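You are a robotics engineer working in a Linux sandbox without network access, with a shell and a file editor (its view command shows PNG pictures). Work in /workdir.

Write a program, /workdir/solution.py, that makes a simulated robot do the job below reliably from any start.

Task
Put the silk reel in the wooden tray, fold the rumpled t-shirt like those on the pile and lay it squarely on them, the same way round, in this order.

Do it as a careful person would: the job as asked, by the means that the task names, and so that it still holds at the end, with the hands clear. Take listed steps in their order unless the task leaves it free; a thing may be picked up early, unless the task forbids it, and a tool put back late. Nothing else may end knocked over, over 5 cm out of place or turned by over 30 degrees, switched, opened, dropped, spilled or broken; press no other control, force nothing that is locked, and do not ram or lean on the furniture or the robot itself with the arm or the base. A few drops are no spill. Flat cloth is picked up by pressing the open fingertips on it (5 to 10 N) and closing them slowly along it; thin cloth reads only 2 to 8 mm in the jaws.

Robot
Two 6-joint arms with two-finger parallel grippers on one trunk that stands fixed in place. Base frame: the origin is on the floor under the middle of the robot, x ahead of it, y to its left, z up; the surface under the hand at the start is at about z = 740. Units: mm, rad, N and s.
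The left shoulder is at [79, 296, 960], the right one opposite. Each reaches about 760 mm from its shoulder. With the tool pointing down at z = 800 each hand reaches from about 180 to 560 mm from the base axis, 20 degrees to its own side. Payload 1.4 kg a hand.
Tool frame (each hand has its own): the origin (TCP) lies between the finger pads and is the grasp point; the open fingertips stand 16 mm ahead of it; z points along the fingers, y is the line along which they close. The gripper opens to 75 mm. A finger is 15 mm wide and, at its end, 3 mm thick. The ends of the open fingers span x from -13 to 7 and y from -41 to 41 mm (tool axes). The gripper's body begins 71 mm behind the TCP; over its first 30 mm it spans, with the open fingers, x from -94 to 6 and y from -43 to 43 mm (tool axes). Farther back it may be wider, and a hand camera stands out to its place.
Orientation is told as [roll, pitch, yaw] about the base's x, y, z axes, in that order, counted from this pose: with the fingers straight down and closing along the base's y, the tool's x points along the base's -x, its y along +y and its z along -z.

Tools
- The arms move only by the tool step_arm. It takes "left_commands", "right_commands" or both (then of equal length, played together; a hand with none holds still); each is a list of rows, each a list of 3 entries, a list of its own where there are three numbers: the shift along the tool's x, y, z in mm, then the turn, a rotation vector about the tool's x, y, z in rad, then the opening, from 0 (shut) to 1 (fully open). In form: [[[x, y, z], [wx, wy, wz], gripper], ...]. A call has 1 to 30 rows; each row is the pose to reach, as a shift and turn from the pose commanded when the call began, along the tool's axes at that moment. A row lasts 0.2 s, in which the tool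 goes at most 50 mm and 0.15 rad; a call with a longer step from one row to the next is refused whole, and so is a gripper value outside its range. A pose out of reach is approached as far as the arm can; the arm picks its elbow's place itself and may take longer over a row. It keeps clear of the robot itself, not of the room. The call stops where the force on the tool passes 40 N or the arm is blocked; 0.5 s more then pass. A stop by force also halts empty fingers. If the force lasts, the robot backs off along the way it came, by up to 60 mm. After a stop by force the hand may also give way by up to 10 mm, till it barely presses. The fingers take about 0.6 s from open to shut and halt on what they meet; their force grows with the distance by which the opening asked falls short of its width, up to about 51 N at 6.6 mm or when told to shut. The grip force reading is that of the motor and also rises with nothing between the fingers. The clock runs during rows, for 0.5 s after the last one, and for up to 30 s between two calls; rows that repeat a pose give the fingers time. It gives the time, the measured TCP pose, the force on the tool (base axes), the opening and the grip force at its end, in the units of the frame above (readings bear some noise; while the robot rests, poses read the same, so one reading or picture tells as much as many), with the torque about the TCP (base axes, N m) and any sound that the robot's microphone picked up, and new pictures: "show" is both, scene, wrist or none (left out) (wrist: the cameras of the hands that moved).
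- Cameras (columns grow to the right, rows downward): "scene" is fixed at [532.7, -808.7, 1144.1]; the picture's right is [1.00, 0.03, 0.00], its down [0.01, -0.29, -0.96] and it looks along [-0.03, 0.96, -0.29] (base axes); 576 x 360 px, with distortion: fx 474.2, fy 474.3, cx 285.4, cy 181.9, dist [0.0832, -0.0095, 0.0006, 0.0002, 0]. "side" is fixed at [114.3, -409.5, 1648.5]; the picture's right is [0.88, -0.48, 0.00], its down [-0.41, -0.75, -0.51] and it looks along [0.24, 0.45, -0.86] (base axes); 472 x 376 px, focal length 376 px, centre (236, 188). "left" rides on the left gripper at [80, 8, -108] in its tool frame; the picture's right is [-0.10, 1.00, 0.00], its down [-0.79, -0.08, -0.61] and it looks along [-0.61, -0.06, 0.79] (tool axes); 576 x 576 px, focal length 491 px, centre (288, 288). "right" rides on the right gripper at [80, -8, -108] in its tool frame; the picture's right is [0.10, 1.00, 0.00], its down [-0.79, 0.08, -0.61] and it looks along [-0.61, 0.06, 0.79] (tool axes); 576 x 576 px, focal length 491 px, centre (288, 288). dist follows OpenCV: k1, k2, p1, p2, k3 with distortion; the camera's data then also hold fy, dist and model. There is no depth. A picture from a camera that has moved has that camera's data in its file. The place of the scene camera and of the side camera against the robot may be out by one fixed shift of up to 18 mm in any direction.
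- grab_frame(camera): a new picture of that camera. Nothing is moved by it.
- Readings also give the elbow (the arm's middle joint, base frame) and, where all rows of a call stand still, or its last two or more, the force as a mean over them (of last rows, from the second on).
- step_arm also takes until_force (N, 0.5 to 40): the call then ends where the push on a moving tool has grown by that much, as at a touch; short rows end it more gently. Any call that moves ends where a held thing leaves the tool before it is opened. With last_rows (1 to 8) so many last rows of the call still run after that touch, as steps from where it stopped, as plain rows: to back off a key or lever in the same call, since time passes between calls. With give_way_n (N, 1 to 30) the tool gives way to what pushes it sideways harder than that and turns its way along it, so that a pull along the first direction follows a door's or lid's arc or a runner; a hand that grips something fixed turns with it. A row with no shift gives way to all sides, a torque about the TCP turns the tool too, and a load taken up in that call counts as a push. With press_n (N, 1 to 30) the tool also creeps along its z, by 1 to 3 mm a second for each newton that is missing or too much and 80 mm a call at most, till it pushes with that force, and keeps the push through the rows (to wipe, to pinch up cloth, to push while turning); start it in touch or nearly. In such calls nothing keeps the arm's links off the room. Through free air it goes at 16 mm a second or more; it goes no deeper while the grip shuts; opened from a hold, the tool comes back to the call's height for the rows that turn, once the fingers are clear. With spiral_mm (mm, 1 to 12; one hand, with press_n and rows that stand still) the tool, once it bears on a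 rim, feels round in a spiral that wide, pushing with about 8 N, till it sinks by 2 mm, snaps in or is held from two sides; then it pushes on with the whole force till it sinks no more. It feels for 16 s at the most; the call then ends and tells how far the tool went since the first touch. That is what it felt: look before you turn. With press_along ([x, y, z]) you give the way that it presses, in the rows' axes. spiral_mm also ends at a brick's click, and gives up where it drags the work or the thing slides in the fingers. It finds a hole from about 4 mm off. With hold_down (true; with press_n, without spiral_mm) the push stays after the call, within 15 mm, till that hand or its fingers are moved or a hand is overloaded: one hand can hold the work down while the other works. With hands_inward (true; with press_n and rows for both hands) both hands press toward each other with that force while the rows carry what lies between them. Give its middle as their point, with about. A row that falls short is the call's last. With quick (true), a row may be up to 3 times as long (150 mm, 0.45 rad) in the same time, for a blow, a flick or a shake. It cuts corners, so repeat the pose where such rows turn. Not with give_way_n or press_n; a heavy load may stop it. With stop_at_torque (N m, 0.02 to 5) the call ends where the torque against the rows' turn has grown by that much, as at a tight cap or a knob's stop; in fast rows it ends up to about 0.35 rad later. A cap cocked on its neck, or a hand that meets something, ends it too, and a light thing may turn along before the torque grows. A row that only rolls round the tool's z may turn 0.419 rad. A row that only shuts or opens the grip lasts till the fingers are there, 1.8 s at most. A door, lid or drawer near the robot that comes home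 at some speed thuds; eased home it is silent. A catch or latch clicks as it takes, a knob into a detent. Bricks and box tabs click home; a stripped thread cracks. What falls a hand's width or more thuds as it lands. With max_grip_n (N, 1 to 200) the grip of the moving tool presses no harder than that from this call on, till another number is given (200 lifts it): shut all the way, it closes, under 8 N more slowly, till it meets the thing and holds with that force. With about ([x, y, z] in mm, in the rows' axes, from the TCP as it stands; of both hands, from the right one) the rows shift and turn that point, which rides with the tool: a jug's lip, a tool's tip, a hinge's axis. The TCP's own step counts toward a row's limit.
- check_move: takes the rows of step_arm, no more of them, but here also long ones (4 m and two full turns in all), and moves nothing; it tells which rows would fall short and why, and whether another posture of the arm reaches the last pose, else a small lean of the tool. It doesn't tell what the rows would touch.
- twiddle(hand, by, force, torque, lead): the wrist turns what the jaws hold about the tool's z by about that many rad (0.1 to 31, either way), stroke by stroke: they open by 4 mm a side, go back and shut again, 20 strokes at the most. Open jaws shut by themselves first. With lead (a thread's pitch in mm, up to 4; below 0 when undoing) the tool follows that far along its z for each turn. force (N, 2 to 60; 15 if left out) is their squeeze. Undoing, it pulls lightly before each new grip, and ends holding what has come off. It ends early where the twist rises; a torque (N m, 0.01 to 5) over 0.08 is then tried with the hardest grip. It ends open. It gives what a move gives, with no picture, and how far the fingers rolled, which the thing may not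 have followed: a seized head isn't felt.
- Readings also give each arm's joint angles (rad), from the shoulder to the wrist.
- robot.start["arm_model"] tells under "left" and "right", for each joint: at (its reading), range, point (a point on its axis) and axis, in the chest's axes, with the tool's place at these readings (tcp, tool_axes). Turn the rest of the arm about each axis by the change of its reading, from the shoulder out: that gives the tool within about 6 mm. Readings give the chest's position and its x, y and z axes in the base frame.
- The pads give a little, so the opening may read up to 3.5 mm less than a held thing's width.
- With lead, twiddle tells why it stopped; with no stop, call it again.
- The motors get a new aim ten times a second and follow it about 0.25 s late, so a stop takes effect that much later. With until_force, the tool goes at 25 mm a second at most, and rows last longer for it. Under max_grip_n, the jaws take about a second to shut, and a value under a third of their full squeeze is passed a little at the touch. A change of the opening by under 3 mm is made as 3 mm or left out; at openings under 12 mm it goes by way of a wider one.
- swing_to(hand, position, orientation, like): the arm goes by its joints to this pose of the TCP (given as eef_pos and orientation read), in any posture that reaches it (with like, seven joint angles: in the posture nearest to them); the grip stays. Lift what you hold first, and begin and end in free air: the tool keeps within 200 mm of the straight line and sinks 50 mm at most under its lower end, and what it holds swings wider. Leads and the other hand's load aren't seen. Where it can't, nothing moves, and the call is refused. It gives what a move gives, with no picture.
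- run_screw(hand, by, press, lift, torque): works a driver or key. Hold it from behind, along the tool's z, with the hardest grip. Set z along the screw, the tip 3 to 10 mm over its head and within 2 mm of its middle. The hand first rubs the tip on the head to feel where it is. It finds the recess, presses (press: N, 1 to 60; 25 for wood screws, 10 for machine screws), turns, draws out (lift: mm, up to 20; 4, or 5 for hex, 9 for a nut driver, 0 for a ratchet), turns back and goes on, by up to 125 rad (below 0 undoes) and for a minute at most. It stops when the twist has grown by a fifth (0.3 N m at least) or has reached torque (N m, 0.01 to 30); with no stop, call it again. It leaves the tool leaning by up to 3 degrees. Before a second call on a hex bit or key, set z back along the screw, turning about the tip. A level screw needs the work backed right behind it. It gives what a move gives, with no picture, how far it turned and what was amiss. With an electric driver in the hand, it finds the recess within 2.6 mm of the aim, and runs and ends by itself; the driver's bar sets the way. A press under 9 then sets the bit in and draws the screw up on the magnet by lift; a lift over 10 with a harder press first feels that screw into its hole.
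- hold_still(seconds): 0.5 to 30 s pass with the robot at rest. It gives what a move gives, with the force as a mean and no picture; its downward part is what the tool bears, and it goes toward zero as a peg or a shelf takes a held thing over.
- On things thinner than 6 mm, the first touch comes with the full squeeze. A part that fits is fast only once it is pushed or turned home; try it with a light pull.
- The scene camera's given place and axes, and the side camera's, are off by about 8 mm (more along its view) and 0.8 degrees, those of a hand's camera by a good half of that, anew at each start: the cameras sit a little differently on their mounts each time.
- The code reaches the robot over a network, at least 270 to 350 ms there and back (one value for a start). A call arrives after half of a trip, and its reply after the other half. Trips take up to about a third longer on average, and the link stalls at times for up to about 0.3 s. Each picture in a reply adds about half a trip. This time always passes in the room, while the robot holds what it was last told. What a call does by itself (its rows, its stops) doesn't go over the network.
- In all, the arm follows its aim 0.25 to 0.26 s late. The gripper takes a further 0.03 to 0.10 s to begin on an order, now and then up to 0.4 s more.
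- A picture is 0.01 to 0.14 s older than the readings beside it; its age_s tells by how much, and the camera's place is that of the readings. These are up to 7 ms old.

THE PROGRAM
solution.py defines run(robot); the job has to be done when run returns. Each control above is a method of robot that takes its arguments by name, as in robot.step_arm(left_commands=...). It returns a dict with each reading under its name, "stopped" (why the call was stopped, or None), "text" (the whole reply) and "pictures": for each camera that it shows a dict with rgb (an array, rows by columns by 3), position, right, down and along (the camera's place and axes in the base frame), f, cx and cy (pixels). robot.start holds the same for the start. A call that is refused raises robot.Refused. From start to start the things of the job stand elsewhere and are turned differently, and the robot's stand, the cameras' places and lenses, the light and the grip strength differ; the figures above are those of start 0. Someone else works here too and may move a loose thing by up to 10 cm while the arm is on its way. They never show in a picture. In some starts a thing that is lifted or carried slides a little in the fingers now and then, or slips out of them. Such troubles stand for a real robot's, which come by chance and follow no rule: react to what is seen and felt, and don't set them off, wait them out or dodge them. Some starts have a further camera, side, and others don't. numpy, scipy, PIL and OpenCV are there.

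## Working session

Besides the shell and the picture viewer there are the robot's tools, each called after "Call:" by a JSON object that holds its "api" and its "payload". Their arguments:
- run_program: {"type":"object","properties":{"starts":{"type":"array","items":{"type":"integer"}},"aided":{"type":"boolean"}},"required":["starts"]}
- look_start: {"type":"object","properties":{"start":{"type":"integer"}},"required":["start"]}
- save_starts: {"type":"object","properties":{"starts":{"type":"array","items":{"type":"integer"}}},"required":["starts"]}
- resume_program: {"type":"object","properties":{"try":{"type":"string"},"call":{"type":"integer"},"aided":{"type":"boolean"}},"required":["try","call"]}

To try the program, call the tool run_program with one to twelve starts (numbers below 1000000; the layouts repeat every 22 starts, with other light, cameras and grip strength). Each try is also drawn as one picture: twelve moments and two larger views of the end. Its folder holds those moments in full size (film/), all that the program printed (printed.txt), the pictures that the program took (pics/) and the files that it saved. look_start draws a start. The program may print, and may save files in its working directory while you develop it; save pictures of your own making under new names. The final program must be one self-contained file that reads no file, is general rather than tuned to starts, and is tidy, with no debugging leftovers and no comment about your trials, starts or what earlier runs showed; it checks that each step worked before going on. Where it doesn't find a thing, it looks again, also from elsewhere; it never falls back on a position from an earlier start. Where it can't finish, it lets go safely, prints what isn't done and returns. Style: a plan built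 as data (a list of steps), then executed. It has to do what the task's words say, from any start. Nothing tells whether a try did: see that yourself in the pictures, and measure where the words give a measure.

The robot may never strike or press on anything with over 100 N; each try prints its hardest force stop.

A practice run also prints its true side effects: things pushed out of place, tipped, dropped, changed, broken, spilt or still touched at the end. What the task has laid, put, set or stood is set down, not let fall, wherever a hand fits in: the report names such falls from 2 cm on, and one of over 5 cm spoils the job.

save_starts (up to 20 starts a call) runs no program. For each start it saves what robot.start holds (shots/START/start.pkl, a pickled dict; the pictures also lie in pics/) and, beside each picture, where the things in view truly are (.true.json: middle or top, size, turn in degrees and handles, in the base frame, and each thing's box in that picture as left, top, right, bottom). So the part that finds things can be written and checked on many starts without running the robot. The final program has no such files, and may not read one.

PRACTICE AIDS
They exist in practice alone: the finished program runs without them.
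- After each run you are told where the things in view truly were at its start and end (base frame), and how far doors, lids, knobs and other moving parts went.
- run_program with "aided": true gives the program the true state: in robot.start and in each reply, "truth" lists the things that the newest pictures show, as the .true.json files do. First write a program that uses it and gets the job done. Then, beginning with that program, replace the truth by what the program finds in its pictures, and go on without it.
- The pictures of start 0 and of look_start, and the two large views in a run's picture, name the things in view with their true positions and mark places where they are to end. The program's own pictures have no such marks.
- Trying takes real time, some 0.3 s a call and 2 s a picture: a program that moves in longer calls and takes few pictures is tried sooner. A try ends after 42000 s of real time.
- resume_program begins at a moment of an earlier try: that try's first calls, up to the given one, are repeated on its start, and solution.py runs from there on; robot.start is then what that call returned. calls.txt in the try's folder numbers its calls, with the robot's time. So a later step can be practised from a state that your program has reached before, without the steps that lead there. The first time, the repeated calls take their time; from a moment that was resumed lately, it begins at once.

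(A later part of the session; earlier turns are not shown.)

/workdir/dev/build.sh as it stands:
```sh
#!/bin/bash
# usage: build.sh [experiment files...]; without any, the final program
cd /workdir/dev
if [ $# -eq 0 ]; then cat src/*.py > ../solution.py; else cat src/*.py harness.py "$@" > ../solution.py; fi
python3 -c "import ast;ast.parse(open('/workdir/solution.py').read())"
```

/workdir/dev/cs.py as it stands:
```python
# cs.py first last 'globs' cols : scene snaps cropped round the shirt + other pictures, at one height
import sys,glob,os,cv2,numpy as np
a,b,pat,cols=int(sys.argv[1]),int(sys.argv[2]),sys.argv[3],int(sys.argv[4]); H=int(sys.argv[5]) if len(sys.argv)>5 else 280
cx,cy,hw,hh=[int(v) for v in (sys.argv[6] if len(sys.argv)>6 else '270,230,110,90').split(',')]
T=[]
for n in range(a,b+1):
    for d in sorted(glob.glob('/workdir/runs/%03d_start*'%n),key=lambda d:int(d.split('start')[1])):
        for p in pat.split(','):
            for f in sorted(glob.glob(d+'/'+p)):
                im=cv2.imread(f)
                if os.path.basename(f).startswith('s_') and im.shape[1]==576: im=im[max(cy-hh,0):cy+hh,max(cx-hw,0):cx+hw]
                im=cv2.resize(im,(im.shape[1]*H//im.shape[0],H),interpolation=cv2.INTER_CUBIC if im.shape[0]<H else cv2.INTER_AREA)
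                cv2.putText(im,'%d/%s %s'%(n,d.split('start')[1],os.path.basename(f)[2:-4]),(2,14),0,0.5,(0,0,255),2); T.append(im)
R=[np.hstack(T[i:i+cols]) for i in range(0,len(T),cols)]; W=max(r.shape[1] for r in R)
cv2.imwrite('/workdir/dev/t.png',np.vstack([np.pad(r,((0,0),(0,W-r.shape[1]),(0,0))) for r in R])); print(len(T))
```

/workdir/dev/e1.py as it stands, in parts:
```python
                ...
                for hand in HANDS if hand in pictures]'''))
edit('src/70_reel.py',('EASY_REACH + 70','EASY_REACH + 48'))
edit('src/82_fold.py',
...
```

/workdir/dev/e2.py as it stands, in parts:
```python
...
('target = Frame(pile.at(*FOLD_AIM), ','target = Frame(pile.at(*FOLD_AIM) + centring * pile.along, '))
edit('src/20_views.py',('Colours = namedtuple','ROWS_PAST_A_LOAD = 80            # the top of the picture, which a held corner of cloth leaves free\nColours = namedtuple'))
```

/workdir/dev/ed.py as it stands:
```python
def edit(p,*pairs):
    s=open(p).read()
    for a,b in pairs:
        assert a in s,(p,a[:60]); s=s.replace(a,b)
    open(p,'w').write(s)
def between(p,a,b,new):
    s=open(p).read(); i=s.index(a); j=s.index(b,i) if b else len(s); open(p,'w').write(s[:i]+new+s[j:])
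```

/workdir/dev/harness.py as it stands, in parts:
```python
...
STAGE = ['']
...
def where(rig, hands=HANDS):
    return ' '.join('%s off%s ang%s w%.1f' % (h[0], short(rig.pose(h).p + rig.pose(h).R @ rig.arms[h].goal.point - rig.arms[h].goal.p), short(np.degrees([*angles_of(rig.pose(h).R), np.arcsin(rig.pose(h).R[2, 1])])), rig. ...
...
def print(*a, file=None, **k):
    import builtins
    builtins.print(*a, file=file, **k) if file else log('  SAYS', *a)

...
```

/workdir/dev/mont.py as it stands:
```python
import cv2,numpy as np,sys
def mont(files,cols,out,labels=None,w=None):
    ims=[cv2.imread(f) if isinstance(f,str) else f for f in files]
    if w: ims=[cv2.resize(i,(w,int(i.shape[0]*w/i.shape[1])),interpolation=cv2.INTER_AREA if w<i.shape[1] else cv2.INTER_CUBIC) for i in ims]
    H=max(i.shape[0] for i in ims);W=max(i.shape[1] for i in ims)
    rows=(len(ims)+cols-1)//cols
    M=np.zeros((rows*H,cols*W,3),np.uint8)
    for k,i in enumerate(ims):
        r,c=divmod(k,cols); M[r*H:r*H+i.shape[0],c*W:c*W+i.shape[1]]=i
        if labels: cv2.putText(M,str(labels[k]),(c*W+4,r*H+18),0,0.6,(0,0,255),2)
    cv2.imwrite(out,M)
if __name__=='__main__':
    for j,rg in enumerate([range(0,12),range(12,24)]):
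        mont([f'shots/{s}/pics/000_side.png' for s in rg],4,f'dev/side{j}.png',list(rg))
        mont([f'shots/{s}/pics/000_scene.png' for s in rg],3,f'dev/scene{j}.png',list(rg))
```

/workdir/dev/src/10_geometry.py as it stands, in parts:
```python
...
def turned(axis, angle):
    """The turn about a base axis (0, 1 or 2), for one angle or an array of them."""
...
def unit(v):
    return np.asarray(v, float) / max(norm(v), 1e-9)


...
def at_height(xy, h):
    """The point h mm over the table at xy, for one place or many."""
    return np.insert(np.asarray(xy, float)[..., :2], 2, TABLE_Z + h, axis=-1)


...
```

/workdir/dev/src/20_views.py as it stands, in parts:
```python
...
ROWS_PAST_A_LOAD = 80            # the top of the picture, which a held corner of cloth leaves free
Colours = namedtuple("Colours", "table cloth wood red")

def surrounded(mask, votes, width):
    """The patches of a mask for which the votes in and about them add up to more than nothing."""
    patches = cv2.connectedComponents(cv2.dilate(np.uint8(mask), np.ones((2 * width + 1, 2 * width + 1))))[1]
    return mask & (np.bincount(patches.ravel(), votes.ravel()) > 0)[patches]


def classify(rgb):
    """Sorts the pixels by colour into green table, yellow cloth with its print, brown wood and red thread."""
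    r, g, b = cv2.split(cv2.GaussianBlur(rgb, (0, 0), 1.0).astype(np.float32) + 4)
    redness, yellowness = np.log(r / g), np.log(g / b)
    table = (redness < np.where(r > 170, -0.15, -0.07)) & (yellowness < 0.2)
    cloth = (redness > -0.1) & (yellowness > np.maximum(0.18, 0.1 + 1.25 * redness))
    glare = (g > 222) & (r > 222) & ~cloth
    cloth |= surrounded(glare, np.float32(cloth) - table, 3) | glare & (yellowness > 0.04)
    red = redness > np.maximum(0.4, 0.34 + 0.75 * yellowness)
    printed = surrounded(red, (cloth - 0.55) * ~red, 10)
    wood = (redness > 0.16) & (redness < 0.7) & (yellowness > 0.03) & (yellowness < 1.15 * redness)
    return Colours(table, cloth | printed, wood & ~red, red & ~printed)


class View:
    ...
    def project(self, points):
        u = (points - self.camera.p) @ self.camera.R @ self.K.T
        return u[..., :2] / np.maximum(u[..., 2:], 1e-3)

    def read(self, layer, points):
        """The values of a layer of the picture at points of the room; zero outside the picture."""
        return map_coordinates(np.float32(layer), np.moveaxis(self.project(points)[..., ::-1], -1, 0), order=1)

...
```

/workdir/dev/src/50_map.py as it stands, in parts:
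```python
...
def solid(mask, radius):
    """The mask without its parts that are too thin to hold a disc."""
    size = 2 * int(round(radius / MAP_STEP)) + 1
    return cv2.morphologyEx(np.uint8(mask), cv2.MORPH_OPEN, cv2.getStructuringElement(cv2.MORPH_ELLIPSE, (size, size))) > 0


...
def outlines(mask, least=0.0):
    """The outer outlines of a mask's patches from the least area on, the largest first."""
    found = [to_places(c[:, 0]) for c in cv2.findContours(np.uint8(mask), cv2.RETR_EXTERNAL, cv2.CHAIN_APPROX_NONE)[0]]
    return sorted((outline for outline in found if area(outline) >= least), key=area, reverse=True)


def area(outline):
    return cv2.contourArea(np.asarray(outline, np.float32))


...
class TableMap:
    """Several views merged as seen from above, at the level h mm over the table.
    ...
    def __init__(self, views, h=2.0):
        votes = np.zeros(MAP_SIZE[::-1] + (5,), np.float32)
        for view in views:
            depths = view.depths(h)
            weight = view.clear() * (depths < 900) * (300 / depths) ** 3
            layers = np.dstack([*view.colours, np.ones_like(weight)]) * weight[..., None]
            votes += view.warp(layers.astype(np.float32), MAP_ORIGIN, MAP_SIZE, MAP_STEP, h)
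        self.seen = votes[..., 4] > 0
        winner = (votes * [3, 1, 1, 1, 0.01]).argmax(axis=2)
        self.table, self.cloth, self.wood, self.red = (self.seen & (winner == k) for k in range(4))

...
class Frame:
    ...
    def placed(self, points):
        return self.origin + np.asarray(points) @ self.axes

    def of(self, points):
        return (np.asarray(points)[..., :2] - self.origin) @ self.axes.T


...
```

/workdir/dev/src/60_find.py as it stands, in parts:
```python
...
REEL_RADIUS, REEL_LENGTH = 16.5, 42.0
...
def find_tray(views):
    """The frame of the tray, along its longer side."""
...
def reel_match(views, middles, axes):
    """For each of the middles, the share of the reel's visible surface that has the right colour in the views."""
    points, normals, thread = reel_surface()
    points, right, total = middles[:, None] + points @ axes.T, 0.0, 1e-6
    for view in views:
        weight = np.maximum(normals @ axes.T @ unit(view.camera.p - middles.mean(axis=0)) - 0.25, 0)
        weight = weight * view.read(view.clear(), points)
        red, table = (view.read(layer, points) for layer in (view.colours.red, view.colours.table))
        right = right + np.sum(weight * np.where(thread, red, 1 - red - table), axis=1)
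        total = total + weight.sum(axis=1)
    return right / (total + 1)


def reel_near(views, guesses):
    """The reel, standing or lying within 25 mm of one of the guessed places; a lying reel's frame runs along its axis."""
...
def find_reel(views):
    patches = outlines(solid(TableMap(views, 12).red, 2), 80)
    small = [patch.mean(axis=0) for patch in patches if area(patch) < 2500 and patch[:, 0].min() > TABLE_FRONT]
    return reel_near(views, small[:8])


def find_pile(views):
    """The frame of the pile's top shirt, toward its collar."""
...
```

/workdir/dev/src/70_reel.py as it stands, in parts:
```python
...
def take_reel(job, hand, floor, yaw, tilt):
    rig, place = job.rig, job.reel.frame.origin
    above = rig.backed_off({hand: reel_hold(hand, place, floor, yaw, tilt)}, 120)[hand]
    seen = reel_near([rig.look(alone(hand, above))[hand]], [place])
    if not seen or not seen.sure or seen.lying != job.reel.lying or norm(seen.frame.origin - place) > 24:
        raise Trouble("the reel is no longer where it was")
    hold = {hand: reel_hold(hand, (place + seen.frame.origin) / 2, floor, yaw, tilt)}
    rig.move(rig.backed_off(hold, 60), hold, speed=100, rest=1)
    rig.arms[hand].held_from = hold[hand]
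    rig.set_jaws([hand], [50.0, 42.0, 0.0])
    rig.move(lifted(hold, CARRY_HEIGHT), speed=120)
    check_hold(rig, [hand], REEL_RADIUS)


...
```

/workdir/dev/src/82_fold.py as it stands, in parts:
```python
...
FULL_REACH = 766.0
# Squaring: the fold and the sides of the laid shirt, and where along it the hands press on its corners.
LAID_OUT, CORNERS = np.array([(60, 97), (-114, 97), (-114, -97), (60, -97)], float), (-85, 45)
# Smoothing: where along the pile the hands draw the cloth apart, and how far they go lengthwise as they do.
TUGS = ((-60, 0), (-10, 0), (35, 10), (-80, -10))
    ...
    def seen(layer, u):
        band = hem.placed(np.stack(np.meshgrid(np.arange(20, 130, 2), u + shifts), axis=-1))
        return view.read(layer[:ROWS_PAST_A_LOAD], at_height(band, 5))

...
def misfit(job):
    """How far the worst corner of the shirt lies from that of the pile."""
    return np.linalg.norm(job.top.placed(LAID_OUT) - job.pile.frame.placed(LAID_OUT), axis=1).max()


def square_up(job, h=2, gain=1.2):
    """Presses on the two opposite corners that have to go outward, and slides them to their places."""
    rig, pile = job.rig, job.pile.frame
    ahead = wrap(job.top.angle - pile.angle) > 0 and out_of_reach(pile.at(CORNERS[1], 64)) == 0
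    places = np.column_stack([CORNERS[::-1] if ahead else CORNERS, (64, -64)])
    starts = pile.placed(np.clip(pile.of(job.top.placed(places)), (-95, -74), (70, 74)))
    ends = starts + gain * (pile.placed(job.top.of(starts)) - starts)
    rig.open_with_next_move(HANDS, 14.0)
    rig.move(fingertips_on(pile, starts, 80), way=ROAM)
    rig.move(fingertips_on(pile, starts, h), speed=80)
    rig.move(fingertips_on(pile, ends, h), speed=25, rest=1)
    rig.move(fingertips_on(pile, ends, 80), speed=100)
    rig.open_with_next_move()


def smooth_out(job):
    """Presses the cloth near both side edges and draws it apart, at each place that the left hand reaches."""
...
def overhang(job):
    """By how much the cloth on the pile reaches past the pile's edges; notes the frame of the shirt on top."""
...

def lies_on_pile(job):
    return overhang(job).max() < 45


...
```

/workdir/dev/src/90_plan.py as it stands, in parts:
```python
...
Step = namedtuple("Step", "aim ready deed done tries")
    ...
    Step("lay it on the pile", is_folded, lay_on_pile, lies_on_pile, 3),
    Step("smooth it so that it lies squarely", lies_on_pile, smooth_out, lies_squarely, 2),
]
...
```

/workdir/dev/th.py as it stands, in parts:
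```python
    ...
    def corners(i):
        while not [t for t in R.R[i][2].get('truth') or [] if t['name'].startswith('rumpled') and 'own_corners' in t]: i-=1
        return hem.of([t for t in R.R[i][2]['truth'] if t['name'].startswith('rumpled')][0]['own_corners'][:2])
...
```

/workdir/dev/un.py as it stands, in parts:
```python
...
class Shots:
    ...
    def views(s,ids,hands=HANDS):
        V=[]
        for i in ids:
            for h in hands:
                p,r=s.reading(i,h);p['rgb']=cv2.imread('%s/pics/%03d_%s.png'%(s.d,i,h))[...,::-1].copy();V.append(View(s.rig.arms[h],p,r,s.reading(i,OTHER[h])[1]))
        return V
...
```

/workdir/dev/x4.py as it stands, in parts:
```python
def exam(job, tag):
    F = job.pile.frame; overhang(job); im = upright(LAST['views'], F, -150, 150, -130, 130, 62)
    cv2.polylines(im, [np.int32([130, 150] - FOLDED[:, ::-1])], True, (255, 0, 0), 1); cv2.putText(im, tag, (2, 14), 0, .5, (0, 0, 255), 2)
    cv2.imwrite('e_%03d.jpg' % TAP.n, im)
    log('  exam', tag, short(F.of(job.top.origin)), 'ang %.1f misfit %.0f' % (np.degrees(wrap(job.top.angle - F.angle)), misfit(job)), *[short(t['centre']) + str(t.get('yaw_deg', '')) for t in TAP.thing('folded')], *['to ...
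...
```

Call:
{"api": "resume_program", "payload": {"try": "117_start1027", "call": 162, "aided": true}}

```text
start 1027: the program ran to its end; ended at 417 s after 60 calls; force stops 0; side effects: none; picture: runs/118_start1027/film.png
truly, at the start (base frame, mm): silk reel middle [532.0, -309.0, 761.0], turned 12.0 degrees; wooden tray top [266.0, 271.0, 744.0], turned -117.0 degrees; rumpled t-shirt middle [411.0, 54.0, 748.0], its own corners (two of the hem, then the upper outer ends) [[331.0, 202.0, 742.0], [216.0, -26.0, 742.0], [467.0, -183.0, 743.0], [458.0, 255.0, 741.0]], the middle of its top edge [586.0, 55.0, 742.0], 67% lying open; folded yellow t-shirt middle [338.0, -367.0, 771.0], turned -89.0 degrees; folded yellow t-shirt middle [349.0, -374.0, 750.0], turned -91.0 degrees; shoulder piece middle [222.0, -655.0, 753.0], turned -77.0 degrees; neck disc middle [319.0, -655.0, 744.0], turned -90.0 degrees; wooden tray middle [266.0, 271.0, 750.0], turned -117.0 degrees
truly, at the end (base frame, mm): silk reel middle [269.0, 286.0, 766.0], turned 84.0 degrees; wooden tray top [266.0, 271.0, 744.0], turned -117.0 degrees; rumpled t-shirt middle [329.0, -369.0, 793.0], its own corners (two of the hem, then the upper outer ends) [[401.0, -339.0, 790.0], [371.0, -393.0, 786.0], [378.0, -328.0, 799.0], [397.0, -386.0, 785.0]], the middle of its top edge [406.0, -375.0, 783.0], 29% lying open; folded yellow t-shirt middle [339.0, -367.0, 771.0], turned -88.0 degrees; folded yellow t-shirt middle [349.0, -373.0, 750.0], turned -91.0 degrees; wooden tray middle [266.0, 271.0, 750.0], turned -117.0 degrees; neck disc middle [319.0, -655.0, 744.0], turned -90.0 degrees; shoulder piece middle [222.0, -655.0, 753.0], turned -77.0 degrees
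```

```bash
cd /workdir/dev; grep -v '^#' ../runs/118_*/log.txt | cut -c1-260; python3 cs.py 118 118 'e_*.jpg' 4 300
```

```text
  overhang [16,19]
  exam D [-3,-4] ang -13.0 misfit 33 [338,-367,771] [349,-374,750] top 45 neck [398,-376,783] own [[401,-341,790],[364,-395,789],[379,-331,797],[394,-389,786]]
    l off[2,-4,15] ang[14,2,-29] w14.3 r off[0,2,7] ang[3,8,4] w13.8 [[1.9, -3.5, 2.6], [-1.4, 0.6, 9.3]]
    l off[10,-5,13] ang[16,0,-31] w14.3 r off[-13,-8,7] ang[4,8,3] w13.6 [[1.8, -1.0, 4.7], [-5.5, -0.7, 6.8]]
  overhang [12,8]
  exam q1 [-3,-4] ang -9.0 misfit 23 [338,-367,771] [349,-373,750] top 38 neck [401,-374,783] own [[401,-339,790],[367,-391,787],[378,-328,798],[396,-387,786]]
    l off[1,-5,21] ang[17,-4,-29] w13.6 r off[-1,1,13] ang[3,8,4] w14.3 [[-5.3, 9.7, 4.3], [-4.3, 2.9, 11.5]]
    l off[9,-6,21] ang[20,-8,-30] w13.6 r off[-15,-10,13] ang[4,7,3] w14.0 [[-2.2, 8.5, 4.4], [-6.3, -2.7, 10.8]]
  overhang [10,8]
  exam q2 [-2,-5] ang -7.5 misfit 19 [339,-367,771] [349,-373,750] top 38 neck [402,-373,783] own [[401,-339,790],[368,-391,786],[378,-328,799],[396,-387,786]]
  overhang [12,12]
  exam E [-3,-4] ang -7.5 misfit 20 [339,-367,771] [349,-373,750] top 35 neck [406,-375,783] own [[401,-339,790],[371,-393,786],[378,-328,799],[397,-386,785]]
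4
```

View /workdir/dev/t.png

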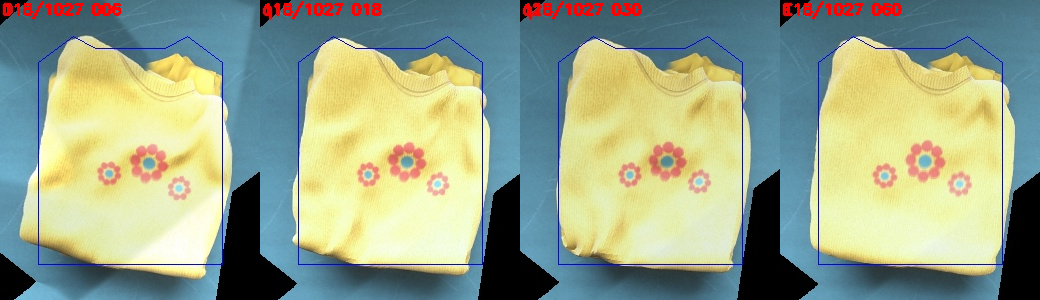

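```bash
cd /workdir/dev; ls ../runs | tail -3; grep -n "square_up" src/*.py; grep '^#' ../runs/118_*/log.txt | awk '{s+=$4} END {print s}'
```

```text
117_start1036
117_start1037
118_start1027
src/82_fold.py:281:def square_up(job, h=2, gain=1.2):
595
```

```bash
cd /workdir/dev; cat > r33.py <<'EOF'
from un import *
S=Shots('/workdir/runs/117_start1033')
T=[];U=[]
for i,h,g in [(35,'right',(589,-356)),(59,'right',(545,-440)),(79,'left',(390,103)),(82,'left',(390,103)),(84,'left',(390,103)),(125,'left',(390,103))]:
    v=S.views([i],[h])[0];x,y=v.project(at_height(g,18)).astype(int);sl=np.s_[max(y-90,0):max(y-90,0)+180,x-90:x+90]
    s=reel_near([v],[np.array(g,float)])
    if s: print(i,h,s.frame.origin,s.frame.angle,s.lying,reel_match([v],at_height([s.frame.origin],REEL_RADIUS if s.lying else 21),turned(2,s.frame.angle)@turned(1,s.lying*np.pi/2)))
    m=np.zeros_like(v.rgb)+128
    for k,c in zip(v.colours,((0,120,0),(0,255,255),(0,80,160),(0,0,255))): m[k]=c
    T.append(v.rgb[sl][...,::-1]);U.append(m[sl])
    if i==84: print(v.rgb[y+5,x-45:x+40:5].tolist())
cv2.imwrite('w.png',np.vstack([np.hstack(T),np.hstack(U)]))
EOF
python3 r33.py; cat rec.py | head -20
```

```text
35 right [ 580.71 -369.5 ] 0.0 False [0.96]
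59 right [ 532.33 -446.83] 2.748893571891069 True [0.95]
79 left [390.88 102.38] 0.7853981633974483 True [0.76]
82 left [394. 102.] 0.7853981633974483 True [0.74]
84 left [395.67 102.33] 1.1780972450961724 True [0.73]
[[240, 211, 216], [240, 213, 220], [239, 215, 221], [241, 205, 210], [240, 186, 191], [239, 165, 168], [238, 137, 138], [237, 115, 115], [230, 93, 94], [190, 73, 71], [157, 62, 63], [124, 55, 55], [109, 67, 71], [31, 33, 33], [31, 41, 46], [42, 58, 66], [50, 76, 83]]
125 left [395. 103.] 1.1780972450961724 True [0.68]
import glob,pickle,time,sys,os
exec(''.join(open(f).read() for f in sorted(glob.glob('/workdir/dev/src/[0-8]*.py'))))
np.set_printoptions(precision=2,suppress=True,linewidth=170)
from mont import mont
def load(run):
    f=open(f'/workdir/runs/{run}/rec.pkl','rb');R=[]
    while True:
        try: R.append(pickle.load(f))
        except EOFError: return R
def decoded(r):
    r=dict(r);r['pictures']={n:{**p,'rgb':cv2.imdecode(p['rgb'],1)} for n,p in r['pictures'].items()};return r
class Fake: pass
class Replay:
    def __init__(s,run,n=8):
        s.R=load(run);f=Fake();f.start=decoded(s.R[0][2]);s.rig=Rig(f)
        if os.path.exists(f'/workdir/runs/{run}/cal.pkl'):
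            for h,(e,c) in pickle.load(open(f'/workdir/runs/{run}/cal.pkl','rb')).items(): s.rig.arms[h].errors,s.rig.arms[h].clear=e,c
        else: calibrate(s.rig.arms,s.views(range(n)))
    def views(s,idx):
        V=[]
```

View /workdir/dev/w.png

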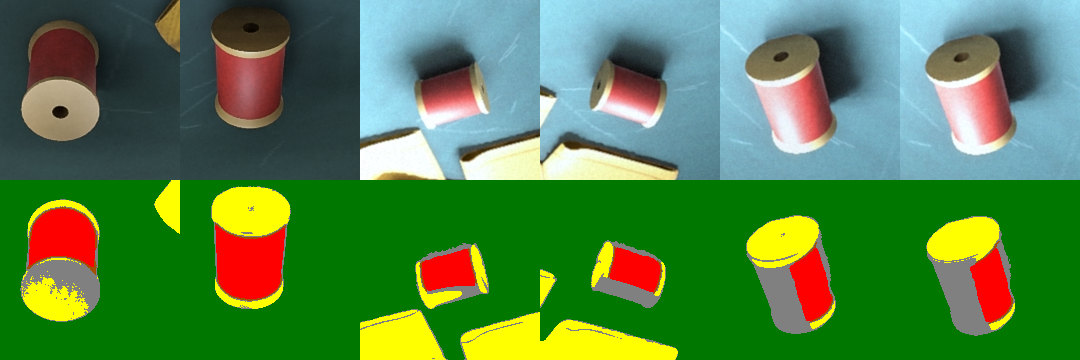

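```bash
cd /workdir/dev; cat > chk.py <<'EOF'
from un import *
out={}
for d in sorted(glob.glob('/workdir/runs/106_start*')+glob.glob('/workdir/runs/117_start*')):
    S=Shots(d);V=S.views(S.ids[:9]);r=find_reel(V);t=find_tray(V);p=find_pile(V);sh=outlines(solid(TableMap(V).cloth,4),60000)[0]
    W=S.views(S.ids[11:14]);q=find_reel(W)
    m=q and reel_match(W,at_height([q.frame.origin],REEL_RADIUS if q.lying else 21),turned(2,q.frame.angle)@turned(1,q.lying*np.pi/2))[0]
    print(d[-4:],r.frame.origin.round(),int(r.sure),t.frame.origin.round(),int(t.sure),p.frame.origin.round(),round(area(sh)/1000),q and (q.frame.origin.round(),q.lying,round(float(m),2)))
EOF
python3 chk.py > /tmp/a.txt; cat > /tmp/e.py <<'EOF'
from ed import edit
edit('src/20_views.py',("""    printed = surrounded(red,""","""    sheen = (r > 190) & (redness > 0.05) & (yellowness < 0.02 + 0.3 * redness)
    red |= surrounded(sheen, np.float32(red), 2)
    printed = surrounded(red,"""))
edit('src/70_reel.py',("if not seen or not seen.sure or seen.lying","if not seen or seen.lying"))
EOF
PYTHONPATH=. python3 /tmp/e.py; python3 r33.py | grep -v '^\[\['; python3 chk.py > /tmp/b.txt; diff /tmp/a.txt /tmp/b.txt; awk '{print $NF}' /tmp/b.txt | tr '\n' ' '
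```

```text
35 right [ 580.71 -369.5 ] 0.0 False [0.96]
59 right [ 532.33 -446.83] 2.748893571891069 True [0.95]
79 left [392.83  99.83] 0.7853981633974483 True [0.88]
82 left [393.   102.25] 0.7853981633974483 True [0.84]
84 left [398.5 100. ] 0.7853981633974483 True [0.88]
125 left [399.   100.33] 0.7853981633974483 True [0.88]
13c13
< 1026 [ 521. -221.] 1 [372. 459.] 1 [ 328. -316.] 98 (array([ 520., -223.]), False, 0.96)
---
> 1026 [ 521. -221.] 1 [372. 459.] 1 [ 328. -316.] 98 (array([ 520., -223.]), False, 0.85)
0.95) 0.97) 0.94) 0.98) 0.98) 0.98) 0.92) 0.98) 0.97) 0.94) 0.98) 0.93) 0.85) 0.94) 0.98) 0.96) 0.95) 0.98) 0.95) 0.98) 0.93) 0.95) 0.98) 0.96) 
```

```bash
cd /workdir/dev; grep -n "colours\b[^.]" src/*.py | cut -c1-170; cat > /tmp/e.py <<'EOF'
from ed import edit
edit('src/20_views.py',("""    sheen = (r > 190) & (redness > 0.05) & (yellowness < 0.02 + 0.3 * redness)
    red |= surrounded(sheen, np.float32(red), 2)
""","""    sheen = surrounded((r > 190) & (redness > 0.03) & (yellowness < 0.04 + 0.3 * redness) & ~red, np.float32(red), 2)
"""),('"table cloth wood red")','"table cloth wood red sheen")'),("red & ~printed)","red & ~printed, sheen)"),
("brown wood and red thread.","brown wood, and red thread with its sheen."))
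edit('src/50_map.py',("[*view.colours, np","[*view.colours[:4], np"))
edit('src/60_find.py',("""        red, table = (view.read(layer, points) for layer in (view.colours.red, view.colours.table))
""","""        red, sheen, table = (view.read(layer, points) for layer in (view.colours.red, view.colours.sheen, view.colours.table))
"""),("np.where(thread, red, 1","np.where(thread, red + sheen, 1"))
edit('src/82_fold.py',('''def square_up(job, h=2, gain=1.2):''','''def slide_corners(job):'''),
("""    ends = starts + gain * (pile.placed(job.top.of(starts)) - starts)
""","""    ends = [end + TRAILING * unit(end - start) for start, end in zip(starts, pile.placed(job.top.of(starts)))]
"""),("starts, h), speed=80","starts, 2), speed=80"),("ends, h), speed=25","ends, 2), speed=25"),
("""# Squaring: the fold and the sides of the laid shirt, and where along it the hands press on its corners.
LAID_OUT, CORNERS = np.array([(60, 97), (-114, 97), (-114, -97), (60, -97)], float), (-85, 45)
""","""# Squaring: the fold and sides of the laid shirt, where along it the hands press, and how far they trail as they slide.
LAID_OUT, CORNERS, TRAILING = np.array([(60, 97), (-114, 97), (-114, -97), (60, -97)], float), (-85, 45), 12.0
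"""),
('''def lies_on_pile(job):
''','''def square_up(job):
    for _ in range(2):
        if misfit(job) > 20:
            slide_corners(job)
            overhang(job)
    smooth_out(job)


def lies_on_pile(job):
'''))
edit('src/90_plan.py',('Step("smooth it so that it lies squarely", lies_on_pile, smooth_out,','Step("square it up and smooth it", lies_on_pile, square_up,'))
EOF
PYTHONPATH=. python3 /tmp/e.py; python3 r33.py | grep -v '^\[\['; python3 chk.py > /tmp/b.txt; diff /tmp/a.txt /tmp/b.txt
cat > queue4.txt <<'EOF'
117_start1027
exam(job,'D'); slide_corners(job); exam(job,'q1')
if misfit(job)>17: slide_corners(job); exam(job,'q2')
STAGE[0]='E'; smooth_out(job); exam(job,'E')
EOF
./build.sh x4.py; timeout 300 python3 fake.py 15 | tail; cat /tmp/dry_start15/log.txt | grep -v '^#' | tail -2 | cut -c1-100
```

```text
src/20_views.py:36:        self.arm, self.rgb, self.colours = arm, picture["rgb"], classify(picture["rgb"])
src/50_map.py:57:            layers = np.dstack([*view.colours, np.ones_like(weight)]) * weight[..., None]
35 right [ 580.71 -369.5 ] 0.0 False [0.96]
59 right [ 532.33 -446.83] 2.748893571891069 True [0.95]
79 left [392.86  99.29] 0.7853981633974483 True [0.89]
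82 left [394.83 101.67] 0.7853981633974483 True [0.84]
84 left [398.67  99.67] 0.7853981633974483 True [0.91]
125 left [399.   99.5] 0.7853981633974483 True [0.91]
  overhang [86,31]
  exam E [8,25] ang -0.9 misfit 29 [338,-367,771] [349,-374,750] top 12 neck [586,55,742] own [[331,
```

Call:
{"api": "resume_program", "payload": {"try": "117_start1027", "call": 162, "aided": true}}

```text
start 1027: the program ran to its end; ended at 397 s after 48 calls; force stops 0; side effects: none; picture: runs/119_start1027/film.png
truly, at the start (base frame, mm): silk reel middle [532.0, -309.0, 761.0], turned 12.0 degrees; wooden tray top [266.0, 271.0, 744.0], turned -117.0 degrees; rumpled t-shirt middle [411.0, 54.0, 748.0], its own corners (two of the hem, then the upper outer ends) [[331.0, 202.0, 742.0], [216.0, -26.0, 742.0], [467.0, -183.0, 743.0], [458.0, 255.0, 741.0]], the middle of its top edge [586.0, 55.0, 742.0], 67% lying open; folded yellow t-shirt middle [338.0, -367.0, 771.0], turned -89.0 degrees; folded yellow t-shirt middle [349.0, -374.0, 750.0], turned -91.0 degrees; shoulder piece middle [222.0, -655.0, 753.0], turned -77.0 degrees; neck disc middle [319.0, -655.0, 744.0], turned -90.0 degrees; wooden tray middle [266.0, 271.0, 750.0], turned -117.0 degrees
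truly, at the end (base frame, mm): silk reel middle [269.0, 286.0, 766.0], turned 84.0 degrees; wooden tray top [266.0, 271.0, 744.0], turned -117.0 degrees; rumpled t-shirt middle [330.0, -367.0, 793.0], its own corners (two of the hem, then the upper outer ends) [[401.0, -336.0, 790.0], [373.0, -390.0, 785.0], [379.0, -324.0, 799.0], [399.0, -383.0, 786.0]], the middle of its top edge [407.0, -372.0, 783.0], 28% lying open; folded yellow t-shirt middle [338.0, -367.0, 771.0], turned -88.0 degrees; folded yellow t-shirt middle [349.0, -374.0, 750.0], turned -91.0 degrees; wooden tray middle [266.0, 271.0, 750.0], turned -117.0 degrees; neck disc middle [319.0, -655.0, 744.0], turned -90.0 degrees; shoulder piece middle [222.0, -655.0, 753.0], turned -77.0 degrees
```

```bash
cd /workdir/dev; grep -v '^#' ../runs/119_*/log.txt | cut -c1-260; python3 cs.py 119 119 'e_*.jpg' 4 300; ./build.sh
```

```text
  overhang [16,21]
  exam D [-3,-4] ang -13.0 misfit 33 [338,-367,771] [349,-374,750] top 45 neck [398,-376,783] own [[401,-341,790],[364,-395,789],[379,-331,797],[394,-389,786]]
    l off[0,-1,13] ang[13,4,-28] w14.3 r off[0,2,5] ang[3,8,4] w13.8 [[-4.8, 8.6, 2.5], [-1.8, 0.7, 8.5]]
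    l off[10,-4,12] ang[13,0,-32] w14.3 r off[-13,-7,6] ang[5,8,3] w13.6 [[-0.3, 5.0, 3.2], [-5.2, -1.2, 5.5]]
  overhang [6,5]
  exam q1 [-1,-3] ang -7.0 misfit 16 [338,-367,771] [349,-374,750] top 39 neck [405,-370,783] own [[401,-336,790],[371,-387,787],[378,-325,799],[398,-384,788]]
  overhang [8,10]
  exam E [-1,-3] ang -5.8 misfit 14 [338,-367,771] [349,-374,750] top 34 neck [407,-372,783] own [[401,-336,790],[373,-390,785],[379,-324,799],[399,-383,786]]
3
```

View /workdir/dev/t.png

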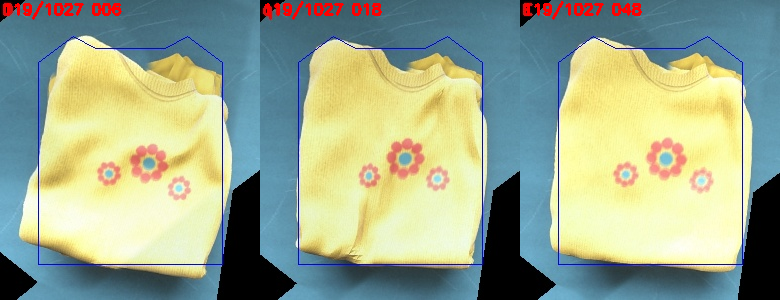

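```bash
cd /workdir/dev; ./build.sh; grep -n "overhang\|lies_squarely\|misfit" fake.py | cut -c1-200; (timeout 550 python3 fake.py 0 | tail -3) & (timeout 550 python3 fake.py 21 | tail -3); wait; tail -32 ../solution.py | head -12
```

```text
59:_oh=g['overhang'];g['overhang']=lambda job:_oh(job)*0
The reel is in the tray, and the t-shirt lies folded on the pile.
Did not manage to square it up and smooth it.
Did not manage to square it up and smooth it.
Not done: square it up and smooth it
    Step("lay the t-shirt face down with one side folded in", lies_face_up, turn_face_down, lies_face_down, 3),
    Step("fold in its other side", lies_face_down, fold_other_side, is_a_strip, 3),
    Step("fold it in half", is_a_strip, fold_in_half, is_folded, 3),
    Step("lay it on the pile", is_folded, lay_on_pile, lies_on_pile, 3),
    Step("square it up and smooth it", lies_on_pile, square_up, lies_squarely, 2),
]


def carry_out(job, step, just_seen):
    """Tries a step, each time after a fresh look, until it is seen to have worked. Returns whether it did."""
    for attempt in range(step.tries):
        try:
```

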